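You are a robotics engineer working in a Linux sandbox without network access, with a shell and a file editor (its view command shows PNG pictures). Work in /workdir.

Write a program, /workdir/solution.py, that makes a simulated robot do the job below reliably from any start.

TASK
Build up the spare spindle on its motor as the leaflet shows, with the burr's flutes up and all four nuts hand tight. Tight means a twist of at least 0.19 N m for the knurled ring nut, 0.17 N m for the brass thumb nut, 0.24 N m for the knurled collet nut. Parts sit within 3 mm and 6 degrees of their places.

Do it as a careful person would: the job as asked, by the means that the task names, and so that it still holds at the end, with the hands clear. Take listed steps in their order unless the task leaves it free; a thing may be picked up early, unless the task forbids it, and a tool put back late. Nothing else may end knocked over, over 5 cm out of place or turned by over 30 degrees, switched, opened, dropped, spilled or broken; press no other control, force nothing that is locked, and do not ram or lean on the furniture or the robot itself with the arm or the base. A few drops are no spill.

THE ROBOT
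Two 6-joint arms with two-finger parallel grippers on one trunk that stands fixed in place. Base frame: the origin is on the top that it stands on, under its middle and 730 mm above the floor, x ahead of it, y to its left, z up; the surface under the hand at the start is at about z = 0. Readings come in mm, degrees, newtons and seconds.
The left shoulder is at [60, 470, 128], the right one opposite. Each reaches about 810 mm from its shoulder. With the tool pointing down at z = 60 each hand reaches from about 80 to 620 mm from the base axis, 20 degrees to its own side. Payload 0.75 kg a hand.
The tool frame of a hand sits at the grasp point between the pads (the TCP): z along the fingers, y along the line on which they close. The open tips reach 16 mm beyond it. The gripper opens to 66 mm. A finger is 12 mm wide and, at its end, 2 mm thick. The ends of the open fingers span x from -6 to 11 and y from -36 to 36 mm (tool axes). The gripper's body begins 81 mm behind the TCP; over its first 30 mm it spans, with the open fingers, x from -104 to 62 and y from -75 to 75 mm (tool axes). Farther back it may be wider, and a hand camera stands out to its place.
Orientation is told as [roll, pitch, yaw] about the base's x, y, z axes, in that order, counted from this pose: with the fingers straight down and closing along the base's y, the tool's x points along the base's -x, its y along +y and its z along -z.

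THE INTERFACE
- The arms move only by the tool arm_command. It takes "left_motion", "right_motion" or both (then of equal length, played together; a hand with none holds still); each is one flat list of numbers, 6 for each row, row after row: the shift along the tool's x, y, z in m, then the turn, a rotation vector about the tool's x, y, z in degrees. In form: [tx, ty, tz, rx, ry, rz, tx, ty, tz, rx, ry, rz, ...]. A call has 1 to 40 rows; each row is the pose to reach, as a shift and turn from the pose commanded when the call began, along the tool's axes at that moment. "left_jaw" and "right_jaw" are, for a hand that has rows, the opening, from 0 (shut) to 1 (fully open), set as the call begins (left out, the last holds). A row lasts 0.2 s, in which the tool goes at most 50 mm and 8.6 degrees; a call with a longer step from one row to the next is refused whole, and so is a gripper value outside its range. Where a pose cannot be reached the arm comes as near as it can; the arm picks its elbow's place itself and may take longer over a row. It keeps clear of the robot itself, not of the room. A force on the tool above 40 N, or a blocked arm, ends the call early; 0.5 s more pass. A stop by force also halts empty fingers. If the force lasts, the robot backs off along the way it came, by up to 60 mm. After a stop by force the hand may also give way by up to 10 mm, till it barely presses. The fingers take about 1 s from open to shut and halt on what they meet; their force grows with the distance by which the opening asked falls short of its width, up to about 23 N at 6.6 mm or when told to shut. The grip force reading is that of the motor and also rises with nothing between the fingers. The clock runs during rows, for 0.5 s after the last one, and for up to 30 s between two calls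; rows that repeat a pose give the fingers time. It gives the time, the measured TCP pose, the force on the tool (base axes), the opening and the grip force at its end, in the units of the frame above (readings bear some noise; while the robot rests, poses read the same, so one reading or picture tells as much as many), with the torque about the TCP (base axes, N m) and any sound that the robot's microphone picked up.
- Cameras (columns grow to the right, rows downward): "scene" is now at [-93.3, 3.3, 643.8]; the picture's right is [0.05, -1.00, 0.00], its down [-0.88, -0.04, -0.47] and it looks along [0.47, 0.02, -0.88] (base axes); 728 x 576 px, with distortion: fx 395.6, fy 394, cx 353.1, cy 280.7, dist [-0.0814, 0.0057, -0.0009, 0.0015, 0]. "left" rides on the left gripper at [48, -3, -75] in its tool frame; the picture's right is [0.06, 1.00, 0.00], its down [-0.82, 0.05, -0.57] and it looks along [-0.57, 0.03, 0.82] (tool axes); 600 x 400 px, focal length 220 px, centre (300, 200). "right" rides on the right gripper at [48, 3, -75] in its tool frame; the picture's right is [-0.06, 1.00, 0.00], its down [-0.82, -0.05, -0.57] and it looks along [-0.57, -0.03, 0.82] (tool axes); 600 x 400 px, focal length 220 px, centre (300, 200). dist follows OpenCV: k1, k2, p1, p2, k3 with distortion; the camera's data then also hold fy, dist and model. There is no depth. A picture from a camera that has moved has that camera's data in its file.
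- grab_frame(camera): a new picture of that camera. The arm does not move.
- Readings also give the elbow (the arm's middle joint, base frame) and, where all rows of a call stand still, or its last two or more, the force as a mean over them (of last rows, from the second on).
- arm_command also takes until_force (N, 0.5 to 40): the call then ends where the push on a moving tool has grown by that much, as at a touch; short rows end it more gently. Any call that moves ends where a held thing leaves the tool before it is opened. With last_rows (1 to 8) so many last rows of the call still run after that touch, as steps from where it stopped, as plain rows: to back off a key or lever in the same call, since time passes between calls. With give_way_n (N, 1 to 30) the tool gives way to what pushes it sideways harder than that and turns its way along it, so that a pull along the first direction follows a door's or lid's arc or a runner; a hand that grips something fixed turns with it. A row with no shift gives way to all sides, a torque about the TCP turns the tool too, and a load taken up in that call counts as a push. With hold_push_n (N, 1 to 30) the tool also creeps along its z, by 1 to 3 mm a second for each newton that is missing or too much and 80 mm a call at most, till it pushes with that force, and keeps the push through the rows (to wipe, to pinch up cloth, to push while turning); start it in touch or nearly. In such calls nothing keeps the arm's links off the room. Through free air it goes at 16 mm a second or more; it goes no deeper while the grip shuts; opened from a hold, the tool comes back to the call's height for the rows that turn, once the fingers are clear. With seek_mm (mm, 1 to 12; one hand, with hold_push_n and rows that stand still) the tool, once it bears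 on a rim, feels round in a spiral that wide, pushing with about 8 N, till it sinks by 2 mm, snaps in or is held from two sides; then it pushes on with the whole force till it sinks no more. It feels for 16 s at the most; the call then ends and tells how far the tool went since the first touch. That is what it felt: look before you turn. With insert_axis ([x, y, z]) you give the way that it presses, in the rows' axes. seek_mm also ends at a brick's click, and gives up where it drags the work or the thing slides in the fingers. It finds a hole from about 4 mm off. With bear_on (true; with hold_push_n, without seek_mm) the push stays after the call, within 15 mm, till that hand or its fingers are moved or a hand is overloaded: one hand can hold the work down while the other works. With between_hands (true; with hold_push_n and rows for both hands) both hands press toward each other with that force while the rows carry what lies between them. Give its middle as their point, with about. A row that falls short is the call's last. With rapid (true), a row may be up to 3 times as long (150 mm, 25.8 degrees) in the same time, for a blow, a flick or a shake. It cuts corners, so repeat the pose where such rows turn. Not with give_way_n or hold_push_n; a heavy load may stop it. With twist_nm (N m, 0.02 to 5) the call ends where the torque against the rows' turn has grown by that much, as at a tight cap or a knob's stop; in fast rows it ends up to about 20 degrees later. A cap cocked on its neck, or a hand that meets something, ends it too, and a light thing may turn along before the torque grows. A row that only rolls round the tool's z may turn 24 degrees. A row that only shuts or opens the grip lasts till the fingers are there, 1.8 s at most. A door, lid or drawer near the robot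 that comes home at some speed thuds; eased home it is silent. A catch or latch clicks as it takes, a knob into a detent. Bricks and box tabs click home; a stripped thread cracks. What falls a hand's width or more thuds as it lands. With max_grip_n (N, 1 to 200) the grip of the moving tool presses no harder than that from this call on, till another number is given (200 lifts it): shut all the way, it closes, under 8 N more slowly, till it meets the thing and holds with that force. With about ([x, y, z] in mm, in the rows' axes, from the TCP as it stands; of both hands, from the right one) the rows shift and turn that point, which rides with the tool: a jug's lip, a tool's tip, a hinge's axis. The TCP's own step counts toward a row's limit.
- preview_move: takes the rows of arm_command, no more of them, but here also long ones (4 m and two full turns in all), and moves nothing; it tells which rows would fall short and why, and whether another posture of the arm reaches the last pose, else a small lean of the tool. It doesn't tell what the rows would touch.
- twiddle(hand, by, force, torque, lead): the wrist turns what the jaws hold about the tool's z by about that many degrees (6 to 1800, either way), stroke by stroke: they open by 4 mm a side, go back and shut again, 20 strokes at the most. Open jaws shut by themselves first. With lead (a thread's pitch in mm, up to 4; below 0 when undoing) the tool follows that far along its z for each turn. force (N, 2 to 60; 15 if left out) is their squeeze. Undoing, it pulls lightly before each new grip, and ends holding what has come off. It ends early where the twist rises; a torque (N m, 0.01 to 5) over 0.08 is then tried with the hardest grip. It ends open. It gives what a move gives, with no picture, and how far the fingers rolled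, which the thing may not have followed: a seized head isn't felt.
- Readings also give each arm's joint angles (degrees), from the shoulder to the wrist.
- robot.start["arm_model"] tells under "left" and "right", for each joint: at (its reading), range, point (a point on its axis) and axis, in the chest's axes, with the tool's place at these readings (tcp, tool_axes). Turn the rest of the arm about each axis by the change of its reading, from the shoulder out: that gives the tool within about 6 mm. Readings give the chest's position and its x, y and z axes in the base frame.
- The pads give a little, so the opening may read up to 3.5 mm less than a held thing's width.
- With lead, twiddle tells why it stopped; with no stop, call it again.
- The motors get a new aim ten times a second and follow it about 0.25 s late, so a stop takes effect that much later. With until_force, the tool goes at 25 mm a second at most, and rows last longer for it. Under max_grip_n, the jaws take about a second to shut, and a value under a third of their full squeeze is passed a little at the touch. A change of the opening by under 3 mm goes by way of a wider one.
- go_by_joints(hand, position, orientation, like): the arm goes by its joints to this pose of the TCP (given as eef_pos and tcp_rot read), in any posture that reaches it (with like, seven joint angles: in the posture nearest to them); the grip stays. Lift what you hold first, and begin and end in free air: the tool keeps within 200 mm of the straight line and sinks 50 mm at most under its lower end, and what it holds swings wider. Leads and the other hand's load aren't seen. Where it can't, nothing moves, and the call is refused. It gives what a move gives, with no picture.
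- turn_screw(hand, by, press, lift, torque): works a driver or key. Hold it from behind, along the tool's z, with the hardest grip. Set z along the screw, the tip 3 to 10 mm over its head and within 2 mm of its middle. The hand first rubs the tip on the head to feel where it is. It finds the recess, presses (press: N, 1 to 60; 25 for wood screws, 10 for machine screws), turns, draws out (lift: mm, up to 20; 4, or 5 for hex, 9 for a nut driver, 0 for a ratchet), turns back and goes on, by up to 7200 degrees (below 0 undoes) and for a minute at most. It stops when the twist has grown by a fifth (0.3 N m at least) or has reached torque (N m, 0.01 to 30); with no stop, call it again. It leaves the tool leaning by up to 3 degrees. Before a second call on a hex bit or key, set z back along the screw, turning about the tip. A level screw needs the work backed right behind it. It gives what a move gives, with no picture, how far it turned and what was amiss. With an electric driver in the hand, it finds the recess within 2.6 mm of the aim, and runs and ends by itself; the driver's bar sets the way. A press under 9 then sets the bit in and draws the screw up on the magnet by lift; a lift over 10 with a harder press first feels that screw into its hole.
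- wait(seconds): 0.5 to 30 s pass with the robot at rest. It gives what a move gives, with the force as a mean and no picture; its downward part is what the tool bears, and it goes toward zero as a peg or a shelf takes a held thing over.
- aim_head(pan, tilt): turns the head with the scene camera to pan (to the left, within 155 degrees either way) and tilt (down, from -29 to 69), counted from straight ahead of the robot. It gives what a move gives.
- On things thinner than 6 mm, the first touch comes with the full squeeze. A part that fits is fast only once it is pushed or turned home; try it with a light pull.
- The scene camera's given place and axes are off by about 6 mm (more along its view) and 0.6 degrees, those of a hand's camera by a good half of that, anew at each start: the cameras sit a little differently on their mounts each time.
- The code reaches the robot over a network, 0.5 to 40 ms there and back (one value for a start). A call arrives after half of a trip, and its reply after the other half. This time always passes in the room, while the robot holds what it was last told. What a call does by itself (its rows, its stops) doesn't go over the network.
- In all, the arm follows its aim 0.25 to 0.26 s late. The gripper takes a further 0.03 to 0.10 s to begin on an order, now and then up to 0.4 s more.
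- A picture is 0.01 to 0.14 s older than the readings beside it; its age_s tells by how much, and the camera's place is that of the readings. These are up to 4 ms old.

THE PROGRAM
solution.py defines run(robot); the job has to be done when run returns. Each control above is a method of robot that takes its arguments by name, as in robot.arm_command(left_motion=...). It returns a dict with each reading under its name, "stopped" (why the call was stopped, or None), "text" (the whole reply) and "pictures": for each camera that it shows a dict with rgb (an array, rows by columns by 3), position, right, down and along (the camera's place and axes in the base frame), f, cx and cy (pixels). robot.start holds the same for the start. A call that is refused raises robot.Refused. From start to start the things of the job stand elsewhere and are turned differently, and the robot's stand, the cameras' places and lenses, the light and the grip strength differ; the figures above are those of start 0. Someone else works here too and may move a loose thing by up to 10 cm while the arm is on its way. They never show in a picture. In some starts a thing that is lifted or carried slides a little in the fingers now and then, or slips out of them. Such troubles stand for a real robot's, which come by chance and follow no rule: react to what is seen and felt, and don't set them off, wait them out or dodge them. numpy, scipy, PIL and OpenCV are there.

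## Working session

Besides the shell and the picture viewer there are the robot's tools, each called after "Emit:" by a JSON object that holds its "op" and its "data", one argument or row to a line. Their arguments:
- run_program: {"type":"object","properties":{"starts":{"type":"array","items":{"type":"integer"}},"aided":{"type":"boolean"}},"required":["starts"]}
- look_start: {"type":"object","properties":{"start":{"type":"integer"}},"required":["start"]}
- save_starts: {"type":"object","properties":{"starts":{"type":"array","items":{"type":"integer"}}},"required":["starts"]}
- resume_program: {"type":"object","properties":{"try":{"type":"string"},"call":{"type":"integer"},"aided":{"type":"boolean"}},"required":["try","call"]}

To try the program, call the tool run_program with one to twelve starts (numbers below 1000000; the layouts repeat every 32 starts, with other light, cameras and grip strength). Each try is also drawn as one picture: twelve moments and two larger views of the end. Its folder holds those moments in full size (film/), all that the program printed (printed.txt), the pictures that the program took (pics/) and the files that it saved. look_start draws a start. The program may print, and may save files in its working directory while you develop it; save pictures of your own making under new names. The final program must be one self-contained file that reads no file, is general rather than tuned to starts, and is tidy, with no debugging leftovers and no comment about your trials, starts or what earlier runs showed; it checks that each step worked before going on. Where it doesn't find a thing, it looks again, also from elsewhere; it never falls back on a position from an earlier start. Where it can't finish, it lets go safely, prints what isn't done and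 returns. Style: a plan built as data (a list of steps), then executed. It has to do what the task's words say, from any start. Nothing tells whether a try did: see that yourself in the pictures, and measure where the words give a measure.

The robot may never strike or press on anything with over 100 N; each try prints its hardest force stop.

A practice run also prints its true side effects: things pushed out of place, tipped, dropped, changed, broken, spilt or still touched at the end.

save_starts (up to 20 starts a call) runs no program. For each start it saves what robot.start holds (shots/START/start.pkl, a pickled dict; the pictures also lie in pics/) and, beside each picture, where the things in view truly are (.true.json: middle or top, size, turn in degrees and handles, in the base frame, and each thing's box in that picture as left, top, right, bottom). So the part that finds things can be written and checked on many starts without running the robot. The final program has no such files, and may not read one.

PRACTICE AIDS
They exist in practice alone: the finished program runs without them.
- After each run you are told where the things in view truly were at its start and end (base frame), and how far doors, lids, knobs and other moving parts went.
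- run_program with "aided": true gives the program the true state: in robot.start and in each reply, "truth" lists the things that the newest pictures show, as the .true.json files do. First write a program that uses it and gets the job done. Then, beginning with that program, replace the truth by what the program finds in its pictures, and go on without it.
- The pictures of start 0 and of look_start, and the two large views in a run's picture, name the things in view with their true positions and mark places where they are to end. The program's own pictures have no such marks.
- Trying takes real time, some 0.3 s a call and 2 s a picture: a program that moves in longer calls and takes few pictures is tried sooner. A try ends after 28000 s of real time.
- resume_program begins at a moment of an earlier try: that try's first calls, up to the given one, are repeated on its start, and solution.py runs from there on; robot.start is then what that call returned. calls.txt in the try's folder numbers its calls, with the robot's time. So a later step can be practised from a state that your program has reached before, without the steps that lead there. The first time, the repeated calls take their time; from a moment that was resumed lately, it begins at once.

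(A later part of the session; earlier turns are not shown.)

```bash
cd /workdir/dev; cat d_arm.py e_parts.py
```

```text
from c_view import *

# ---------------------------------------------------------------- the arms

SHOULDERS = {"left": np.array([60.0, 470.0, 128.0]), "right": np.array([60.0, -470.0, 128.0])}
UPPER_ARM, ELBOW_OFFSET, FOREARM, WRIST = 300.0, 60.0, 300.0, 199.7
LOWEST = np.array([-125.0, -100.0, 22.0, -165.0, 12.0, -168.0])
HIGHEST = np.array([125.0, 67.0, 165.0, 165.0, 121.0, 168.0])
LENSES = {"left": pose(turn((-28.07, -26.44, 83.62)), (47.9, -3.0, -74.0)),
          "right": pose(turn((-26.87, -28.49, 90.17)), (47.9, 2.9, -74.3))}
JAW, TIP = 66.0, 16.2
PLAY = np.array([0.15, 0.62, 0.3, 0.11, 0.15, 0.06])      # by which friction holds each joint back
LEEWAY = np.array([4.0, 3.0, 7.0, 8.0, 4.0, 6.0])         # from these working limits to the joints' ends

# The arm as a chain of single motions: (which of the six, joint or None, fixed amount, how far it may be off).
CHAIN = (
    (0, None, 0, 7.0), (1, None, 0, 7.0), (2, None, 0, 4.0), (3, None, 0, 0.4), (4, None, 0, 0.4),
    (5, 0, 0, 2.2), (3, None, 0, 0.3), (0, None, 0, 1.0), (4, 1, 0, 1.2),
    (0, None, ELBOW_OFFSET, 1.0), (2, None, UPPER_ARM, 2.0), (3, None, 0, 0.15), (4, 2, 0, 1.2),
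    (2, None, FOREARM, 2.0), (0, None, 0, 0.5), (1, None, 0, 0.7), (5, 3, 0, 2.2), (4, 4, 0, 2.2),
    (3, None, 0, 0.15), (2, None, WRIST, 1.5), (5, 5, 0, 3.0))
JOINTS = [k for k, link in enumerate(CHAIN) if link[1] is not None]
DOUBT = np.array([link[3] for link in CHAIN] + [0.6, 0.6, 0.6, 0.3, 0.3, 0.3])

# One finger: x, y outward from the pad, z. Its outline at some heights, and the edges its camera sees.
FINGER = ((16.5, -4.0, 8.0, 0.0, 2.0), (-35.0, -19.5, 19.0, 4.8, 24.5), (-55.0, -26.0, 22.0, 6.8, 32.0),
          (-81.0, -26.0, 24.0, 8.0, 36.0))
FINGER_EDGES = np.array([
    [5.85, 0, 16.14, -3.85, 0.2, 16.18], [-2.26, 0.39, 14.43, -24.19, 6.18, -49.54],
    [8.36, 1.7, 16.81, 18.8, 24.29, -35.02], [7.1, 5.1, -27.69, 10.64, 7.33, -46.91],
    [13.28, 7.07, -46.35, 20.61, 8.16, -54.19], [7.47, 8.07, -55.4, 18.69, 8.37, -55.26]]).reshape(-1, 2, 3)
PALM = Shape(Solid(-108, -81, 2, (21, 73)), Solid(-200, -108, 10, (22, 32)),
             Solid(-105, -72, 2, (15, 16), (45, 0)), Solid(-86, -74, 4, (18, 0), (18, 0)),
             Solid(-150, -105, 2, (38, 21), (-64, 0)))


class Trouble(Exception):
    """A move or a step did not come out as it should."""


class Lost(Trouble):
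    """A part is no longer where it was: in the fingers, on the bench or on the motor."""


def link_pose(which, amount):
    T = np.eye(4)
    if which < 3:
        T[which, 3] = amount
    else:
        i, j, c, s = (which + 1) % 3, (which + 2) % 3, math.cos(math.radians(amount)), math.sin(math.radians(amount))
        T[i, i], T[i, j], T[j, i], T[j, j] = c, -s, s, c
    return T


def link_poses(shoulder, q, errors=np.zeros(len(CHAIN))):
    """The frame after each motion of the chain; the last one is the tool."""
    frames = [shoulder]
    for (which, joint, amount, _), error in zip(CHAIN, errors):
        amount = (amount if joint is None else q[joint]) + error
        frames.append(frames[-1] @ link_pose(which, amount) if amount else frames[-1])
    return frames[1:]


def joints_for(T):
    """Joint angles that put the tool of a faultless arm at T, told from its shoulder; the elbow is up."""
    x, y, z = (T[:3, 3] - WRIST * T[:3, 2]).tolist()
    upper, offset = math.hypot(UPPER_ARM, ELBOW_OFFSET), math.atan2(ELBOW_OFFSET, UPPER_ARM)
    bend = math.acos(min(1, max(-1, (x * x + y * y + z * z - upper ** 2 - FOREARM ** 2) / (2 * upper * FOREARM))))
    lift = math.atan2(math.hypot(x, y), z) - math.atan2(FOREARM * math.sin(bend), upper + FOREARM * math.cos(bend))
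    waist = math.atan2(y, x)
    c, s, cf, sf = math.cos(waist), math.sin(waist), math.cos(lift + bend), math.sin(lift + bend)
    M = (np.array([[c * cf, s * cf, -sf], [-s, c, 0], [c * sf, s * sf, cf]]) @ T[:3, :3]).tolist()
    return np.degrees([waist, lift - offset, bend + offset,
                       math.atan2(M[1][2], M[0][2]), math.acos(max(-1, min(1, M[2][2]))), math.atan2(M[2][1], -M[2][0])])


def joint_room(q):
    """Degrees between a posture and the nearest limit; the wrist also keeps off the waist's axis."""
    return float(min(np.minimum(q - LOWEST, HIGHEST - q).min(), (wrist_reach(q) - 60) / 4))


def wrist_reach(q):
    lift, bend = np.radians(q[1:3])
    return UPPER_ARM * math.sin(lift) + ELBOW_OFFSET * math.cos(lift) + FOREARM * math.sin(lift + bend)


def droop(q):
    """By how much the arm's own weight draws the joints past their aim."""
    return np.array([0, 0.003 * (wrist_reach(q) - 270), 0, 0, 0.15, 0])


def both_fingers(points, gap):
    points = points + (0, gap / 2, 0)
    return np.r_[points, points * (1, -1, 1)]


@functools.cache
def finger_skin():
    heights = np.r_[np.arange(16.5, -8, -3.0), np.arange(-11, -82, -7.0)]
    rings = np.array([np.interp(-heights, -np.array(FINGER)[:, 0], column) for column in np.array(FINGER).T]).T
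    return np.array([(x, y, z) for z, x0, x1, y0, y1 in rings
                     for x in np.linspace(x0, x1, 7) for y in np.linspace(y0, y1, 4)
                     if x in (x0, x1) or y in (y0, y1)])


@functools.cache
def hand_clouds(*gaps):
    """The fingertips at these openings, and the rest of the hand."""
    fingers = np.concatenate([both_fingers(finger_skin(), gap) for gap in gaps])
    tips = fingers[:, 2] > -5
    return Cloud(fingers[tips]), Cloud(np.r_[fingers[~tips], PALM.skin(6)[0]], 32)


class FingerEdges:
    """The open fingers as a shape that can be fitted in their own camera's picture."""
    middle = np.zeros(3)

    @staticmethod
    def edges(eye, step):
        share = np.linspace(0.12, 0.88, 14)[:, None, None]
        points = (FINGER_EDGES[:, 0] * (1 - share) + FINGER_EDGES[:, 1] * share).reshape(-1, 3)
        tangents = np.tile(unit(FINGER_EDGES[:, 1] - FINGER_EDGES[:, 0]), (len(share), 1))
        return both_fingers(points, JAW), both_fingers(tangents, 0)


def camera_of(picture):
    axes = np.c_[picture["right"], picture["down"], picture["along"]]
    return pose(Rotation.from_matrix(axes).as_matrix(), picture["position"])


class Arm:
    """One arm: where its tool truly is, learnt from its pictures of the motor, and how to move it there.

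    True poses are told in the motor's frame; `q` are joint angles as the motors read them.
    """

    def __init__(self, robot, hand, stand):
        self.robot, self.hand = robot, hand
        self.shoulder = pose(p=SHOULDERS[hand])
        self.root = stand @ self.shoulder
        self.note(robot.start)
        self.aim = self.read_pose
        picture = robot.start["pictures"][hand]
        self.told_lens = inv(self.read_pose) @ camera_of(picture)
        self.lens = self.find_lens(picture)
        self.errors, self.doubt = np.zeros(len(DOUBT)), np.diag(DOUBT ** 2)
        self.sights, self.drift = [], np.eye(4)
        self.sag, self.was_stopped = np.zeros(6), False
        self.load = None          # what it holds, placed in the tool's frame

    # -- readings

    def note(self, reply):
        self.reply = reply
        roll, pitch, yaw = reply[self.hand + "_tcp_rot"]
        self.read_pose = pose(rz(yaw) @ ry(pitch) @ rx(roll) @ DOWN, reply[self.hand + "_eef_pos"])
        self.q = joints_for(inv(self.shoulder) @ self.read_pose)
        self.gap, self.twist = reply[self.hand + "_finger_gap"], reply[self.hand + "_wrist_torque"][2]
        self.force = reply[self.hand + "_wrist_force"]  # dev

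    @property
    def tool(self):
        return self.tool_at(self.q)

    def tool_at(self, q):
        return self.drift @ link_poses(self.root, q, self.errors)[-1]

    def rough_joints(self, T):
        return joints_for(inv(self.root) @ T) - self.errors[JOINTS]

    def joints(self, T, rounds=3):
        """The readings at which the tool is truly at T."""
        home = inv(self.root)
        q = wanted = joints_for(home @ T)
        for _ in range(rounds):
            q = q + wrap(wanted - joints_for(home @ self.tool_at(q)))
        return q

    # -- learning where the hand is

    def find_lens(self, picture):
        """Where the camera sits on the hand, from the fingers in its picture."""
        view, fingers = View(picture, LENSES[self.hand]), Body(FingerEdges, np.eye(4))
        steps = np.array([(*xyz, 0, 0, 0) for xyz in itertools.product(np.arange(-11, 11.1, 0.8), repeat=3)])
        start = nudged(fingers.T, steps[edge_scores(fingers, [view], steps)[0].argmax()])
        found = fit(fingers, [view], spread_of(4, 4, 4, 0.15, 0.15, 0.15), start=start)
        return inv(found.T) @ LENSES[self.hand]

    def camera_at(self, q):
        """The camera's pose, and how it moves with each error of the chain."""
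        frames = link_poses(self.root, q, self.errors)
        camera = nudged(frames[-1] @ self.lens, self.errors[-6:])
        moves = np.zeros((6, len(DOUBT)))
        for k, (frame, which) in enumerate(zip(frames + [camera] * 6, [link[0] for link in CHAIN] + list(range(6)))):
            axis = frame[:3, which % 3]
            moves[:, k] = np.r_[axis, 0, 0, 0] if which < 3 else np.r_[np.radians(np.cross(frame[:3, 3], axis)), axis]
        return camera, moves

    @property
    def mount(self):
        return nudged(self.lens, self.errors[-6:])

    def snap(self):
        """A new picture, placed by what is known of the arm, with the fingers masked."""
        picture = self.robot.grab_frame(camera=self.hand)["pictures"][self.hand]
        self.q = joints_for(inv(self.shoulder) @ camera_of(picture) @ inv(self.told_lens))
        view = View(picture, self.mount)
        for finger in np.split(both_fingers(finger_skin(), self.gap), 2):
            view.open[view.outline(finger, 2) > 0] = 0
        view.q, view.camera = self.q, self.camera_at(self.q)[0]
        return view

    def sight(self, view, rig, covers=()):
        """Fits the rig in a picture and learns from it; tells whether it was there."""
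        camera, moves = self.camera_at(view.q)
        floor = spread_about(spread_of(0.2, 0.2, 0.2, 0.05, 0.05, 0.05), camera)
        spread = moves @ self.doubt @ moves.T + floor
        view.camera, start, self.drift = camera, rig.T, np.eye(4)
        found = fit(rig, [view], 4 * spread, covers, (3, 2, 1.5), start, 4)
        if found.share < 0.85 or len(self.sights) < 5:
            spread = spread + 9 * floor
            for size in (1.7, 0.15, 0.02):
                steps = scatter(spread * size, 1200)
                start = nudged(start, steps[edge_scores(Body(rig.shape, start), [view], steps, covers, 9)[0].argmax()])
            second = fit(rig, [view], 4 * spread, covers, (6, 4, 3, 2, 1.5), start, 4)
            found = second if second.share > found.share + 0.03 else found
        view.share = found.share
        if found.share * found.count < (80 if len(self.sights) < 3 else 30) or found.share < 0.45:
            return False
        view.camera = inv(found.T) @ camera
        self.sights.append((view.q, view.camera, np.linalg.solve(np.eye(6) + found.sharpness @ floor, found.sharpness)))
        self.learn()
        self.drift = view.camera @ inv(self.camera_at(view.q)[0])
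        return True

    def learn(self):
        """The errors of the chain that best explain all sights so far."""
        for _ in range(3 if len(self.sights) < 6 else 1):
            sharpness, pull = np.diag(DOUBT ** -2), -self.errors / DOUBT ** 2
            for q, seen, weight in self.sights:
                camera, moves = self.camera_at(q)
                miss = between(np.eye(4), seen @ inv(camera))
                if len(self.sights) > 4 and q is not self.sights[-1][0]:
                    weight = weight / (1 + miss @ weight @ miss / 20)
                sharpness += moves.T @ weight @ moves
                pull += moves.T @ weight @ miss
            self.doubt = np.linalg.inv(sharpness)
            self.errors = self.errors + self.doubt @ pull

    # -- moving

    def order(self, aims, jaw=None, **options):
        """Sends poses, as the robot reads them, as rows. Tells why it stopped, if it did."""
        while aims:
            rows = list(itertools.takewhile(lambda row: norm(row[3:]) < 178, (between(self.aim, T) for T in aims[:40])))
            call = {self.hand + "_motion": (np.array(rows) * (1e-3, 1e-3, 1e-3, 1, 1, 1)).ravel().tolist()}
            if jaw is not None:
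                call[self.hand + "_jaw"] = float(np.clip(jaw / JAW, 0, 1))
            self.note(self.robot.arm_command(**call, **options))
            if "out of reach" in self.reply["text"]:
                self.aim = self.read_pose
                self.reset_aim()
                raise Trouble(f"the {self.hand} arm fell short of its way")
            if self.reply["stopped"]:
                self.aim, self.was_stopped = self.aim_after_stop([self.aim] + aims[:len(rows)]), True
                if self.load and "left the tool" in self.reply["stopped"]:
                    name, self.load = self.load.kind.name, None
                    raise Lost(f"the {name} slipped from the fingers")
                return self.reply["stopped"]
            self.aim, aims = aims[len(rows) - 1], aims[len(rows):]
        return None

    def aim_after_stop(self, aims):
        if "row's line" not in self.reply["stopped"]:
            return self.read_pose
        points = [nudged(A, share * between(A, B)) for A, B in itertools.pairwise(aims) for share in np.linspace(0, 1, 21)]
        return min(points, key=lambda T: norm(T[:3, 3] - self.read_pose[:3, 3]))

    def follow(self, path, jaw=None, free=True, **options):
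        """Moves through postures. Each joint is aimed past its goal by what its friction takes."""
        began = stuck = self.q
        told, aims, way = joints_for(inv(self.shoulder) @ self.aim), [self.aim], np.zeros(6)
        for q in path:
            moves = np.abs(q - stuck) > (0.025, 0.04, 0.04, 0.06, 0.06, 0.1)
            way, stuck = np.where(moves, np.sign(q - stuck), way), np.where(moves, q, stuck)
            before, told = told, np.clip(stuck - droop(stuck) + self.sag + way * PLAY, LOWEST - LEEWAY, HIGHEST + LEEWAY)
            for pieces in itertools.count(1):
                piece = [link_poses(self.shoulder, before + (told - before) * (k + 1) / pieces)[-1] for k in range(pieces)]
                steps = [between(A, B) for A, B in itertools.pairwise(aims[-1:] + piece)]
                if all(norm(step[:3]) < 49.5 and norm(step[3:]) < 8.5 for step in steps):
                    break
            aims += piece
        stopped = self.order(aims[1:], jaw, **options)
        if free and not stopped and wrist_reach(stuck) > 200:
            trust = 0.6 if np.abs(stuck - began).max() > 15 else 0.4
            self.sag = np.clip(self.sag + trust * np.clip(stuck - self.q, -0.8, 0.8) * np.abs(way), -1.2, 1.2)
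        return stopped

    def glide(self, T, step=12.0, jaw=None, rests=0, **options):
        """Moves the tool straight to T, by about `step` a row."""
        start = self.tool
        move = between(start, T)
        rows = max(1, math.ceil(max(norm(move[:3]), 3 * norm(move[3:])) / step))
        path = [self.joints(nudged(start, move * (k + 1) / rows)) for k in range(rows)]
        if joint_room(path[-1]) < -3:
            raise Trouble(f"the {self.hand} arm cannot reach there")
        return self.follow(path + path[-1:] * rests, jaw, **options)

    def settle(self, T, near=0.5, tries=4):
        """Corrects till the tool is that near T."""
        for _ in range(tries):
            miss = between(self.tool, T)
            if norm(miss[:3]) < near and norm(miss[3:]) < near + 0.3 or self.glide(T):
                break

    def steered(self, point, xy):
        """The tool's pose if the wrist alone, which has least friction, bends to bring a point of the tool over xy."""
        T = self.tool
        wrist = carry(T, (0, 0, -WRIST))
        lever = carry(T, point) - wrist
        return pose(p=wrist) @ pose(swing(lever, np.r_[xy - wrist[:2], lever[2]])) @ pose(p=-wrist) @ T

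    def steer(self, point, xy, near=0.35, tries=4):
        for _ in range(tries):
            if norm(carry(self.tool, point)[:2] - xy) < near:
                break
            self.glide(self.steered(point, xy))

    def roll(self, degrees, sink=0.0, rate=23.5, jaw=None, **options):
        """Turns the tool about its own axis, by the last joint alone."""
        rows = math.ceil(abs(degrees) / rate)
        return self.order([self.aim @ pose(rz(degrees * k / rows), (0, 0, sink * k / rows)) for k in range(1, rows + 1)],
                          jaw, **options)

    def set_jaw(self, opening, rows=1, **options):
        return self.order([self.aim] * rows, opening, **options)

    def reset_aim(self):
        """Gives the arm its aim outright, after a call that has shifted it by an unknown amount."""
        angles = Rotation.from_matrix(self.aim[:3, :3] @ DOWN).as_euler("xyz", degrees=True)
        with contextlib.suppress(self.robot.Refused):
            self.note(self.robot.go_by_joints(hand=self.hand, position=self.aim[:3, 3].tolist(), orientation=angles.tolist()))
            self.was_stopped = False
from d_arm import *

# ---------------------------------------------------------------- the kit

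MAT, FLANGE, SHAFT_STEP, SHAFT_TOP, STUD_TOP = 12.0, 94.1, 164.5, 216.5, 190.5
STUDS, DOWEL_HOLES = ((0, 49), (0, -49)), ((28, 28), (-28, -28))
BURR_HOLE = (95, -290)

BOARD = Solid(0, MAT, 1, (128, 338), (15.2, 0), rims=(False, True))
RACK = Solid(MAT, 24.2, 3, (17.2, 97), (95, -209.7), rims=(False, True), holes_below=(),
             holes=((95, -130, 4.1), (95, -180, 4.1), (95, -235, 7.5), (*BURR_HOLE, 4.1)))
PLATE = Solid(MAT, 20.2, 2, (56.9, 66.8), rims=(False, True))
RIG = Shape(
    BOARD, RACK, PLATE,
    Solid(MAT, 12.3, 0.2, (7, 75), (-103.8, 0), rims=(False, True)),
    Solid(20, 78.5, 5, (30, 35), rims=(False, False)),
    Solid(78.5, FLANGE, 5.5, (32.5, 54.5), holes=tuple((*at, 4.7) for at in DOWEL_HOLES), holes_below=()),
    Solid(FLANGE, SHAFT_STEP, 12.3),
    Solid(SHAFT_STEP, SHAFT_TOP, 10.7, holes=((0, 0, 8.5),), holes_below=(), rims=(False, True)),
    *(Solid(FLANGE, STUD_TOP, 2.7, at=at) for at in STUDS))

SHEET = Shape(Solid(-3, 0, 0.2, (148.5, 210), (148.5, 0), rims=(False, True)))
SHEET_FOOT = Shape(Solid(0, 6, 1, (96, 210), (96, 0)))
SHEET_LEAN = pose(ry(-60.3), (0, 0, 6))


def ring(height, outer, inner, **more):
    return Solid(0, height, outer, holes=((0, 0, inner),), bevel=0.8, **more)


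@dataclass(eq=False)
class Kind:
    """A sort of part. Its frame is at the middle of its foot, with z along its axis."""
    name: str
    count: int
    colour: str
    shape: Shape
    width: float                  # where it is pinched
    heights: tuple                # at which it may be pinched, the best one first
    either_way: bool = False      # it is the same upside down
    round: bool = True            # else it is the same after half a turn
    lying: float = 90.0           # its tilt when it lies on its side


DOWEL = Kind("steel dowel", 2, "steel", Shape(Solid(0, 30, 3.95, bevel=0.7)), 8, (24,), either_way=True)
SHIELD = Kind("end shield", 1, "black", Shape(
    Solid(0, 10.2, 5, (33, 54.8), holes=tuple((*at, 4.3) for at in STUDS) + tuple((*at, 5) for at in DOWEL_HOLES),
          holes_below=()),
    Solid(10.2, 22, 23, holes=((0, 0, 13.5),), holes_below=())), 46, (17,), round=False)
BEARING = Kind("ball bearing", 2, "red", Shape(ring(12, 23.3, 12.8, lines=((12, 15.8), (12, 19.9), (0, 15.8), (0, 19.9)))),
               47, (7,), either_way=True)
SPACER = Kind("brass spacer", 1, "brass", Shape(ring(16, 17, 13)), 34, (9,), either_way=True)
RING_NUT = Kind("knurled ring nut", 1, "blue", Shape(ring(11, 19.7, 12.8)), 40, (6.5,), either_way=True)
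HOUSING = Kind("nose housing", 1, "steel", Shape(
    Solid(0, 76, 29, holes=((0, 0, 11.8),), holes_below=((0, 0, 24.4),), bevel=0.5),
    *(Solid(66.3, 76, 2, (9, 15), (0, side * 43), holes=((0, side * 49, 4.9),), holes_below=((0, side * 49, 3.8),))
      for side in (1, -1))), 58, (64, 48, 38, 30), round=False)
THUMB_NUT = Kind("brass thumb nut", 2, "brass", Shape(
    Solid(0, 4, 7, holes_below=((0, 0, 3.35),)), Solid(4, 15, 10.7, holes=((0, 0, 3.35),), holes_below=())), 22, (10,))
DUST_RING = Kind("dust ring", 1, "orange", Shape(ring(10, 18.9, 11.1)), 38, (6,), either_way=True)
COLLET = Kind("spring collet", 1, "steel", Shape(
    Solid(0, 19, 6.1, r_top=8.3, holes_below=((0, 0, 4.5),), rims=(True, False)),
    Solid(19, 27, 8.3, holes=((0, 0, 3.2),), holes_below=(), rims=(False, True))), 17, (23,), lying=84)
BURR = Kind("gold trimming burr", 1, "purple", Shape(Solid(0, 36, 3), Solid(36, 41, 4.4), Solid(41, 62, 3.9, rims=(False, True))),
            8, (52,), lying=88)
COLLET_NUT = Kind("knurled collet nut", 1, "black", Shape(
    Solid(0, 20, 15.7, holes_below=((0, 0, 11),)), Solid(20, 24, 14.6, holes=((0, 0, 5.5),), holes_below=(), rims=(False, True))),
    32, (13,))
KINDS = (SHIELD, HOUSING, BEARING, RING_NUT, DUST_RING, BURR, SPACER, THUMB_NUT, COLLET_NUT, COLLET, DOWEL)


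class Part(Body):
    """A part of the kit, where it is thought to be."""

    def __init__(self, kind, T, flat=True):
        super().__init__(kind.shape, T)
        self.kind, self.flat = kind, flat
        self.score, self.share, self.fitted = 0.0, 0.0, False

    @property
    def tilt(self):
        tilt = angle(self.T[:3, 2], UP)
        return min(tilt, 180 - tilt) if self.kind.either_way else tilt

    def meets(self, other):
        """Whether the two would take up the same room."""
        return Obstacles([other]).room(self.shape.cloud, self.T) < -3


def ground(xy):
    """The height of what a loose part would rest on."""
    heights = np.zeros(len(xy))
    for solid in (BOARD, RACK, PLATE):
        heights[(np.abs(xy - solid.at) < np.add(solid.core, solid.r)).all(1)] = solid.z1
    return heights


def rested(shape, R, xy):
    """The pose of a shape turned by R and let down with its middle over xy."""
    T = pose(R, np.r_[xy, 0] - R @ shape.middle)
    points = carry(T, shape.skin(4)[0])
    return shift(z=(ground(points[:, :2]) - points[:, 2]).max()) @ T


def fixtures(stand):
    """What the arms must keep off besides the kit: the table, the walls and the robot's own mast and feet."""
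    room = Shape(Solid(-40, 0, 1, (900, 1200)), Solid(0, 1200, 1, (900, 50), (0, 640)), Solid(0, 1200, 1, (50, 1200), (430, 0)))
    mast = Shape(Solid(0, 25, 58, at=(8, 0)), Solid(0, 700, 32))
    feet = Shape(*(Solid(0, top, r, at=tuple(SHOULDERS[hand][:2])) for hand in HANDS for top, r in ((15, 108), (110, 80), (190, 70))))
    return [Body(room, np.eye(4)), Body(mast, stand), Body(feet, stand)]
```

```bash
cd /workdir/dev; cat f_plan.py g_find.py
```

```text
from e_parts import *

# ---------------------------------------------------------------- moving among things


def facing(azimuth, lean, at=(0, 0, 0)):
    """A tool pose whose camera looks along the azimuth, its fingers leaning that way from straight down."""
    return pose(rz(azimuth) @ ry(-lean) @ DOWN, at)


BALLS = np.r_[[30] * 4, 38, [32] * 5, 42, 45]


def arm_room(arm, q, obstacles):
    """The room round the upper arm and the forearm, which are covered with balls."""
    waist, lift, bend = (q + arm.errors[JOINTS])[:3]
    ahead = level(waist)
    upper, offset, fore = (ahead * math.sin(a) + UP * math.cos(a) for a in np.radians([lift, lift + 90, lift + bend]))
    balls = np.r_[np.outer((0.4, 0.6, 0.8, 1), UPPER_ARM * upper),
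                  UPPER_ARM * upper + ELBOW_OFFSET * offset + np.outer(np.arange(8) / 7, FOREARM * fore)]
    return (obstacles.distance(carry(arm.root, balls)) - BALLS).min()


def clearance(arm, q, obstacles, within=30.0):
    """The room round an arm in a posture, with what it holds."""
    T = arm.tool_at(q)
    rooms = [obstacles.room(cloud, T, within) for cloud in hand_clouds(2 * round(arm.gap / 2))]
    if arm.load:
        rooms.append(obstacles.room(arm.load.shape.cloud, T @ arm.load.T, within))
    return min(*rooms, arm_room(arm, q, obstacles) + 15)


def postures(stations, spacing=36.0):
    """Postures from station to station, about `spacing` mm of the hand's way apart."""
    path = []
    for a, b in itertools.pairwise(stations):
        A, B = (link_poses(np.eye(4), q)[-1] for q in (a, b))
        way = max(norm(A[:3, 3] - B[:3, 3]), 5.0 * np.abs(b - a).max(), 5.0 * norm(between(A, B)[3:]))
        count = max(1, math.ceil(way / spacing))
        path += [a + (b - a) * (k + 1) / count for k in range(count)]
    return path


def raised(arm, q, height):
    """The posture with the tool lifted to a height, drawn in and tipped forward as far as that needs."""
    T = arm.tool_at(q)
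    if T[2, 3] >= height:
        return q
    inward = -level(heading(T[:3, 3] - arm.root[:3, 3]))
    for back, tip in sorted(itertools.product((0, 30, 70, 120, 180), (0, 15, 30, 50)), key=lambda v: v[0] + 3 * v[1]):
        R = turn(np.cross(UP, inward) * tip) @ T[:3, :3]
        up = arm.joints(pose(R, np.r_[T[:2, 3], height] + back * inward), 1)
        if joint_room(up) > 0 and np.abs(up - q).max() < 110:
            return up
    return q


def route(arm, goal, bodies, margin=22.0):
    """A path of postures to the goal that keeps off the bodies."""
    start, obstacles = arm.q, Obstacles(bodies)
    ends = [(arm.tool_at(q)[:3, 3], clearance(arm, q, obstacles, margin)) for q in (start, goal)]
    ways = [[start, goal]]
    for height in (130, 190, 250, 310, 370, 430):
        up, down = raised(arm, start, height), raised(arm, goal, height)
        ways += [[start, up, goal], [start, down, goal], [start, up, down, goal]]
        rest = raised(arm, np.array([(start[0] + goal[0]) / 2, -20, 110, 0, 90, (start[5] + goal[5]) / 2]), height)
        ways.append([start, up, rest, down, goal])
    unique = {np.round(np.unique(way, axis=0), 1).tobytes(): way for way in ways}
    paths = [postures([q for k, q in enumerate(way) if k == 0 or q is not way[k - 1]]) for way in unique.values()]
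    best, least = None, np.inf
    for path in sorted(paths, key=len):
        lack = 0.0
        for a, b in itertools.pairwise([start] + path):
            for q in ((a + b) / 2, b):
                at = arm.tool_at(q)[:3, 3]
                need = min([margin] + [room - 1.0 + 0.25 * norm(at - end) for end, room in ends])
                lack = max(lack, (need - clearance(arm, q, obstacles, margin)) / max(need, 1.0))
            if lack >= least:
                break
        if lack < least:
            best, least = path, lack
        if least <= 0:
            break
    if least > 0.6:
        raise Trouble(f"no free way for the {arm.hand} arm")
    a, b = ([start] + best)[-2:]
    return best[:-1] + [a + (b - a) * share for share in (0.6, 0.9, 1.0)]


def hand_room(arm, T, gaps, obstacles):
    """The room round the fingertips, and that round the rest of the hand and the arm."""
    tips, rest = (obstacles.room(cloud, T, 10) for cloud in hand_clouds(*gaps))
    return tips, min(rest, arm_room(arm, arm.rough_joints(T), obstacles) - 5)


def way_out(arm, T, gap, bodies):
    """A pose to which the open hand can back straight away from T, with room there to open it fully."""
    obstacles, best = Obstacles(bodies), (-np.inf, T)
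    needs = np.minimum(hand_room(arm, T, (gap,), obstacles), 3) - 0.5
    options = itertools.product((50, 75, 35), (0, 20, -20, 45, -45, 70, -70, 90), (0, 15, 30))
    for length, slant, lean in sorted(options, key=lambda v: abs(v[0] - 55) + abs(v[1]) + 1.5 * v[2]):
        move = np.r_[ry(-slant) @ (0, 0, -length), 0, -lean, 0]
        poses = [nudged(T, move * share) for share in (0.08, 0.16, 0.3, 0.45, 0.6, 0.8, 1.0)]
        if min(joint_room(arm.rough_joints(P)) for P in poses[2::2]) > 0:
            merit = min(min(hand_room(arm, poses[-1], (JAW,), obstacles)) / 8 - 1,
                        min((hand_room(arm, P, (gap,), obstacles) - needs).min() for P in poses))
            if merit >= 0:
                return poses[-1]
            best = max(best, (merit, poses[-1]), key=lambda entry: entry[0])
    return best[1]


def viewpoint(arm, target, bodies, azimuth, lean, distance, margin=30.0):
    """A posture, near the wish, from which the hand's camera has the target in plain view."""
    ray, obstacles = np.array([-0.33, 0.0, 0.944]), Obstacles(bodies)
    options = itertools.product((0, 20, -20, 40, -40, 70, -70, 100, -100), (0, 12, -12, 25, -25, 40, -40, 55), (0, 35, 80, 130))
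    for swerve, tip, back in sorted(options, key=lambda v: abs(v[0]) + 1.5 * abs(v[1]) + 0.6 * v[2]):
        T = facing(azimuth + swerve, lean + tip, target) @ pose(p=-arm.lens[:3, 3] - ray * (distance + back))
        q = arm.joints(T, 1)
        if joint_room(q) > 3 and clearance(arm, q, obstacles, margin) >= margin - 0.01:
            eye = carry(T, arm.lens[:3, 3])
            if not any(body.hides(np.array([target + 22 * unit(eye - target)]), eye)[0] for body in bodies):
                return arm.joints(T)
    return None
from f_plan import *

# ---------------------------------------------------------------- finding things


def head_view(robot, gaze):
    robot.aim_head(pan=gaze[0], tilt=gaze[1])
    picture = robot.grab_frame(camera="scene")["pictures"]["scene"]
    return View(picture, camera_of(picture))


def find_motor(view):
    """The motor's pose in the base frame, from a head picture placed in that frame; None if it isn't seen."""
    r, g, b = np.moveaxis(view.soft, 2, 0)
    blue = cv2.morphologyEx(((b > 1.35 * r + 4) & (b > 1.12 * g)).astype(np.uint8), cv2.MORPH_CLOSE, np.ones((9, 9)))
    _, _, stats, middles = cv2.connectedComponentsWithStats(blue)
    best = None
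    for k in 1 + np.argsort(-stats[1:, cv2.CC_STAT_AREA])[:3]:
        body = Body(RIG, shift(*view.on_level(middles[k], 20)[:2]) @ shift(25))
        for size, swing_ in ((60, 12), (12, 3), (4, 1)):
            steps = np.array([(x, y, 0, 0, 0, a) for x in np.linspace(-size, size, 21)
                              for y in np.linspace(-size, size, 21) for a in np.linspace(-swing_, swing_, 9)])
            body.T = nudged(body.T, steps[edge_scores(body, [view], steps, spacing=6)[0].argmax()])
        found = fit(body, [view], spread_of(8, 8, 8, 0.7, 0.7, 2), reaches=(5, 4, 3, 2, 1.5))
        if best is None or found.share * found.count > best.share * best.count:
            best = found
    return best.T if best and best.share > 0.3 else None


def find_leaflet(view):
    """The pose of the leaflet's foot, behind the board, from the rim of its white sheet; None if it isn't seen."""
    points, out = SHEET.solids[0].outline(0, 0, 25)
    white, at = view.soft.min(2), np.array([190.0, 0.0, 0.0])
    for half, step, width in (((60, 420, 6), (6, 6, 2), 6), ((6, 6, 2), (1, 1, 0.25), 3)):
        tries = at + np.array(list(itertools.product(*(np.arange(-h, h + 0.1, s) for h, s in zip(half, step)))))
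        poses = np.array([pose(rz(a), (x, y, 0)) @ SHEET_LEAN for x, y, a in tries])
        inner, outer = (view.read(white, view.project(np.einsum("mij,nj->mni", poses[:, :3, :3], points + side * out)
                                                      + poses[:, None, :3, 3])) for side in (-width, width))
        scores = np.clip((inner - outer) / 25, -0.5, 1).mean(1)
        at = tries[scores.argmax()]
    return pose(rz(at[2]), (*at[:2], 0)) @ shift(-2.5) if scores.max() > 0.45 else None


def downhill(xy, radius):
    """The way down if there is a step in the ground within the radius, else None."""
    ways = np.array([level(a)[:2] for a in range(0, 360, 15)])
    heights = ground(xy + ways * radius)
    return heading((heights.mean() - heights) @ ways) if np.ptp(heights) else None


def tipped(azimuth, tilt):
    return turn(level(azimuth + 90) * tilt)


def stances(kind, xy):
    """The ways a part may rest here, each as (rotation, whether it rests flat)."""
    slope = downhill(xy, kind.shape.radius + 5)
    ends = (0,) if kind.either_way or kind in (SHIELD, BURR) else (0, 180)
    spins = [rz(a) for a in ((0,) if kind.round else range(0, 180, 12))]
    found = [(ry(end) @ spin, True) for end in ends for spin in spins]
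    if kind is not SHIELD:
        found += [(tipped(a, kind.lying) @ rz(a + roll), True) for a in range(0, 180 if kind.either_way else 360, 15)
                  for roll in ((0,) if kind.round else (-15, 0, 15))]
    if slope is not None:
        tilts = {SHIELD: (8,), HOUSING: (15,)}.get(kind, (15, 30, 48, 68))
        ways = (0,) if not kind.round else (0, -30, 30, 180, 150, 210) if kind.width < 20 else (0, -30, 30)
        found += [(tipped(slope + way, tilt) @ ry(end) @ spin, False)
                  for tilt in tilts for end in ends for spin in spins for way in ways]
    return found


def resting_spread(part, shift_=3.0, turn_=6.0):
    """How far a part may be from where it is thought to rest; one that rests flat keeps its height and tilt."""
    tilt = 1.5 if 0.03 < abs(part.T[2, 2]) < 0.5 else 0.4
    spread = spread_of(shift_, shift_, 0.3, tilt, tilt, turn_) if part.flat else spread_of(*[shift_] * 3, *[turn_] * 3)
    return spread_about(spread, inv(part.T) @ pose(p=part.middle)) + spread_of(0, 0, 0, 0, 0, turn_)


def evidence(part, views, covers, steps=np.zeros((1, 6))):
    """How much the pictures speak for a part, at each of some nudges."""
    scores, count = edge_scores(part, views, steps, covers, 3.0)
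    return scores - 0.2 * count


def refined(part, views, covers, shift_=3.0, turn_=6.0):
    """The part laid on the edges of the pictures, and scored by those that it meets and misses."""
    spread, start = resting_spread(part, shift_, turn_), part.T
    for size in (1.0, 0.1):
        steps = scatter(spread * size, 500)
        start = nudged(start, steps[edge_scores(Body(part.shape, start), views, steps, covers, 3.0)[0].argmax()])
    found = fit(part, views, 2 * spread, covers, (3, 2, 1.5, 1.5), start)
    part.T, part.share = found.T, found.share
    part.score = found.count * (found.share - 0.35 + 0.04 * part.flat)
    DBG.append((part.kind.name[-6:],round(angle(part.T[:3,2],UP)),part.flat,round(found.share,2),found.count,round(part.score)))  # dev
    return part


DBG=[]  # dev
def locate(kind, views, xy, radius, covers, tries=4):
    """The likeliest pose of a part of this kind near xy; the views come with the best one first."""
    span = np.arange(-radius, radius + 0.1, max(1.5, radius / 8))
    grid = np.array([(x, y, z) for x in span for y in span for z in (0, -4, 4)])
    rough = []
    for R, flat in stances(kind, xy):
        part = Part(kind, rested(kind.shape, R, xy))
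        ways = grid[::3] if flat else grid
        if flat:
            ways = np.c_[ways[:, :2], ground(xy + ways[:, :2]) - carry(part.T, kind.shape.skin(4)[0])[:, 2].min()]
        scores = evidence(part, views[:3], (), np.c_[ways @ R, np.zeros_like(ways)])
        rough.append((scores.max(), shift(*ways[scores.argmax()]) @ part.T, flat))
    rough.sort(key=lambda entry: -entry[0])
    chosen = [(shift(*BURR_HOLE, MAT), False)] if kind is BURR and norm(np.subtract(xy, BURR_HOLE)) < radius + 15 else []
    for _, T, flat in rough:
        if all(angle(T[:3, 2], other[:3, 2]) > 25 or not kind.round and angle(T[:3, 0], other[:3, 0]) > 15 for other, _ in chosen):
            if len(chosen) < tries or flat and abs(T[2, 2]) > 0.99 and len(chosen) < tries + 2:
                chosen.append((T, flat))
    near = carry(chosen[0][0], np.array(list(itertools.product(*np.linspace(kind.shape.low - 8, kind.shape.high + 8, 4).T))))
    covers = [body for body in covers if not all(view.shows(near, [body]).sum() == view.shows(near).sum() for view in views)]
    return max((refined(Part(kind, T, flat), views, covers) for T, flat in chosen), key=lambda part: part.score)


CELL = 3.0
FIELD = np.stack(np.meshgrid(np.arange(-321, 340, CELL), np.arange(-522, 520, CELL), indexing="ij"), -1)
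PLACES = np.dstack([FIELD, ground(FIELD.reshape(-1, 2)).reshape(FIELD.shape[:2])])

# In this order the parts are looked for: the colour that gives them away, and the size of the patch that it makes.
CLUES = (("red", 20, (BEARING,)), ("blue", 18, (RING_NUT,)), ("orange", 17, (DUST_RING,)), ("purple", 5, (BURR,)),
         ("brass", 15, (SPACER, THUMB_NUT)), ("black", 38, (SHIELD,)), ("odd", 30, (HOUSING,)),
         ("odd", 8, (COLLET_NUT, COLLET, DOWEL)), ("upright", 0, (DOWEL,)))
SURE = 0.62               # a share of its edges that leaves little doubt about a part


@functools.lru_cache(24)
def tints(view):
    """Masks of the colours that the parts have; the green mat serves to judge them."""
    mat = PLACES[::4, ::4][PLACES[::4, ::4, 2] == MAT]
    mat = mat[view.shows(mat + UP, [Body(RIG, np.eye(4))])]
    green = np.median(view.read(view.soft, view.project(mat)), 0) if len(mat) > 40 else (130, 150, 135)
    r, g, b = np.moveaxis(np.log(view.soft / np.float32(green) + 0.03), 2, 0)
    red, blue, light = r - g, b - g, (r + g + b) / 3
    grey = (red > 0.045) & (red < 0.19) & (blue > 0.01) & (blue < 0.17) & (view.soft.max(2) < 245)
    edgy = cv2.morphologyEx((norm(view.grain, axis=2) > 0.3).astype(np.uint8), cv2.MORPH_CLOSE, np.ones((5, 5))) > 0
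    return {"blue": (red < -0.12) & (blue > 0.3), "orange": (red > 0.42) & (blue < -0.2) & (blue > -1.15 * red),
            "brass": (blue < -0.38) & (blue < -1.3 * red), "red": (red > 0.38) & (np.abs(blue) < 0.14),
            "purple": (red > 0.25) & (blue > 0.2), "black": grey & (light < -0.3), "odd": grey | edgy}


def bare(view, bodies):
    """A mask of where the picture should show nothing but the table, the mat and unknown things."""
    free = view.open & view.outline(np.r_[PLACES[::13, ::15], PLACES[::13, ::15] + 30 * UP].reshape(-1, 3))
    for body, solid in ((body, solid) for body in bodies for solid in body.shape.solids):
        if solid is not BOARD:
            free &= 1 - view.outline(carry(body.T, solid.hull), 4)
    rims = view.project(np.concatenate([BOARD.outline(BOARD.r, z, 1.0)[0] for z in (0, MAT / 2, MAT)]))
    u, v = rims[(rims > 0).all(1) & (rims < view.size - 1).all(1)].round().astype(int).T
    lines = np.zeros_like(free)
    lines[v, u] = 1
    return free & (1 - cv2.dilate(lines, np.ones((7, 7))))


def spots(views, bodies, colour, radius, count):
    """The places where most views agree on an unknown patch of this colour and size, the clearest first."""
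    tally, seen = np.zeros((2, 2, *FIELD.shape[:2]))
    for view in views:
        free, near = bare(view, bodies), np.minimum(view.f / norm(PLACES - view.eye, axis=2), 1.0)
        for k, height in enumerate((5, 20)):
            uv = view.project(PLACES + height * UP)
            seen[k] += near * view.read(free, uv)
            tally[k] += near * view.read(free & tints(view)[colour], uv)
    disc = cv2.getStructuringElement(cv2.MORPH_ELLIPSE, (2 * round(radius / CELL) + 1,) * 2).astype(float)
    votes = cv2.filter2D((tally / (seen + 0.2)).max(0), -1, disc / disc.sum(), borderType=cv2.BORDER_CONSTANT)
    found = []
    while len(found) < count and votes.max() > (0.25 if colour == "odd" else 0.04):
        found.append(FIELD.reshape(-1, 2)[votes.argmax()])
        votes[norm(FIELD - found[-1], axis=2) < radius + 16] = 0
    return found


def nearest_views(views, xy, covers, count=4):
    """The views that show a place best."""
    points = np.r_[xy, ground(np.array([xy]))] + np.array([(9, 0, 8), (-9, 0, 8), (0, 9, 8), (0, -9, 8), (0, 0, 20)])
    merits = [view.shows(points, covers).mean() * view.f / norm(view.eye - points[-1]) for view in views]
    return [views[k] for k in np.argsort(merits)[::-1][:count] if merits[k] > 0.3 * max(merits)]


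def comb(kind, views, bodies, count):
    """The places where the edges of the pictures best suit a slim part that stands upright."""
    offsets = np.array(list(itertools.product(np.arange(-24, 24, 1.5), repeat=2)))
    obstacles, found = Obstacles(bodies), []
    for xy in FIELD[8::16, 8::16].reshape(-1, 2):
        feet = np.c_[xy + offsets, ground(xy + offsets)]
        feet = feet[obstacles.distance(feet + 8 * UP) > kind.width / 2]
        if len(feet) and (near := nearest_views(views, xy, bodies[:1], 5)):
            part = Part(kind, shift(*xy, MAT))
            scores = evidence(part, near, (), np.c_[feet - part.T[:3, 3], 0 * feet])
            found.append((scores.max(), feet[scores.argmax(), :2]))
    return [xy for score, xy in sorted(found, key=lambda entry: -entry[0])[:count] if score > 0]


def suspects(views, bodies, colour, radius, count):
    """Places that are worth trying for parts of this colour."""
    if colour == "upright":
        return comb(DOWEL, views, bodies, count + 3)
    return [np.array(BURR_HOLE, float)] * (colour == "purple") + spots(views, bodies, colour, radius, count + 1 + 2 * (colour == "odd"))


def search(views, covers, known):
    """The parts of the kit that these pictures show, besides the known ones; and places that need a closer look."""
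    parts, unclear = list(known), []
    for colour, radius, kinds in CLUES:
        lacking = {kind: kind.count - sum(part.kind is kind for part in parts) for kind in kinds}
        count, options = sum(lacking.values()), []
        for xy in suspects(views, covers + parts, colour, radius, count) if count else ():
            sure = [part for part in options if part.share > SURE]
            if len(sure) >= count and len(kinds) == 1:
                break
            if not any(norm(part.middle[:2] - xy) < part.shape.radius + 6 for part in sure):
                if near := nearest_views(views, xy, covers):
                    options += [locate(kind, near, xy, 7 + radius / 2, covers + parts) for kind in kinds if lacking[kind]]
        for part in sorted(options, key=lambda part: -part.score):
            if lacking[part.kind] and not any(part.meets(other) for other in parts):
                if part.share > 0.42 and part.score > 18:
                    lacking[part.kind] -= 1
                    parts.append(part)
                elif part.score > 0:
                    unclear.append(part)
    return parts[len(known):], sorted(unclear, key=lambda part: -part.score)
```

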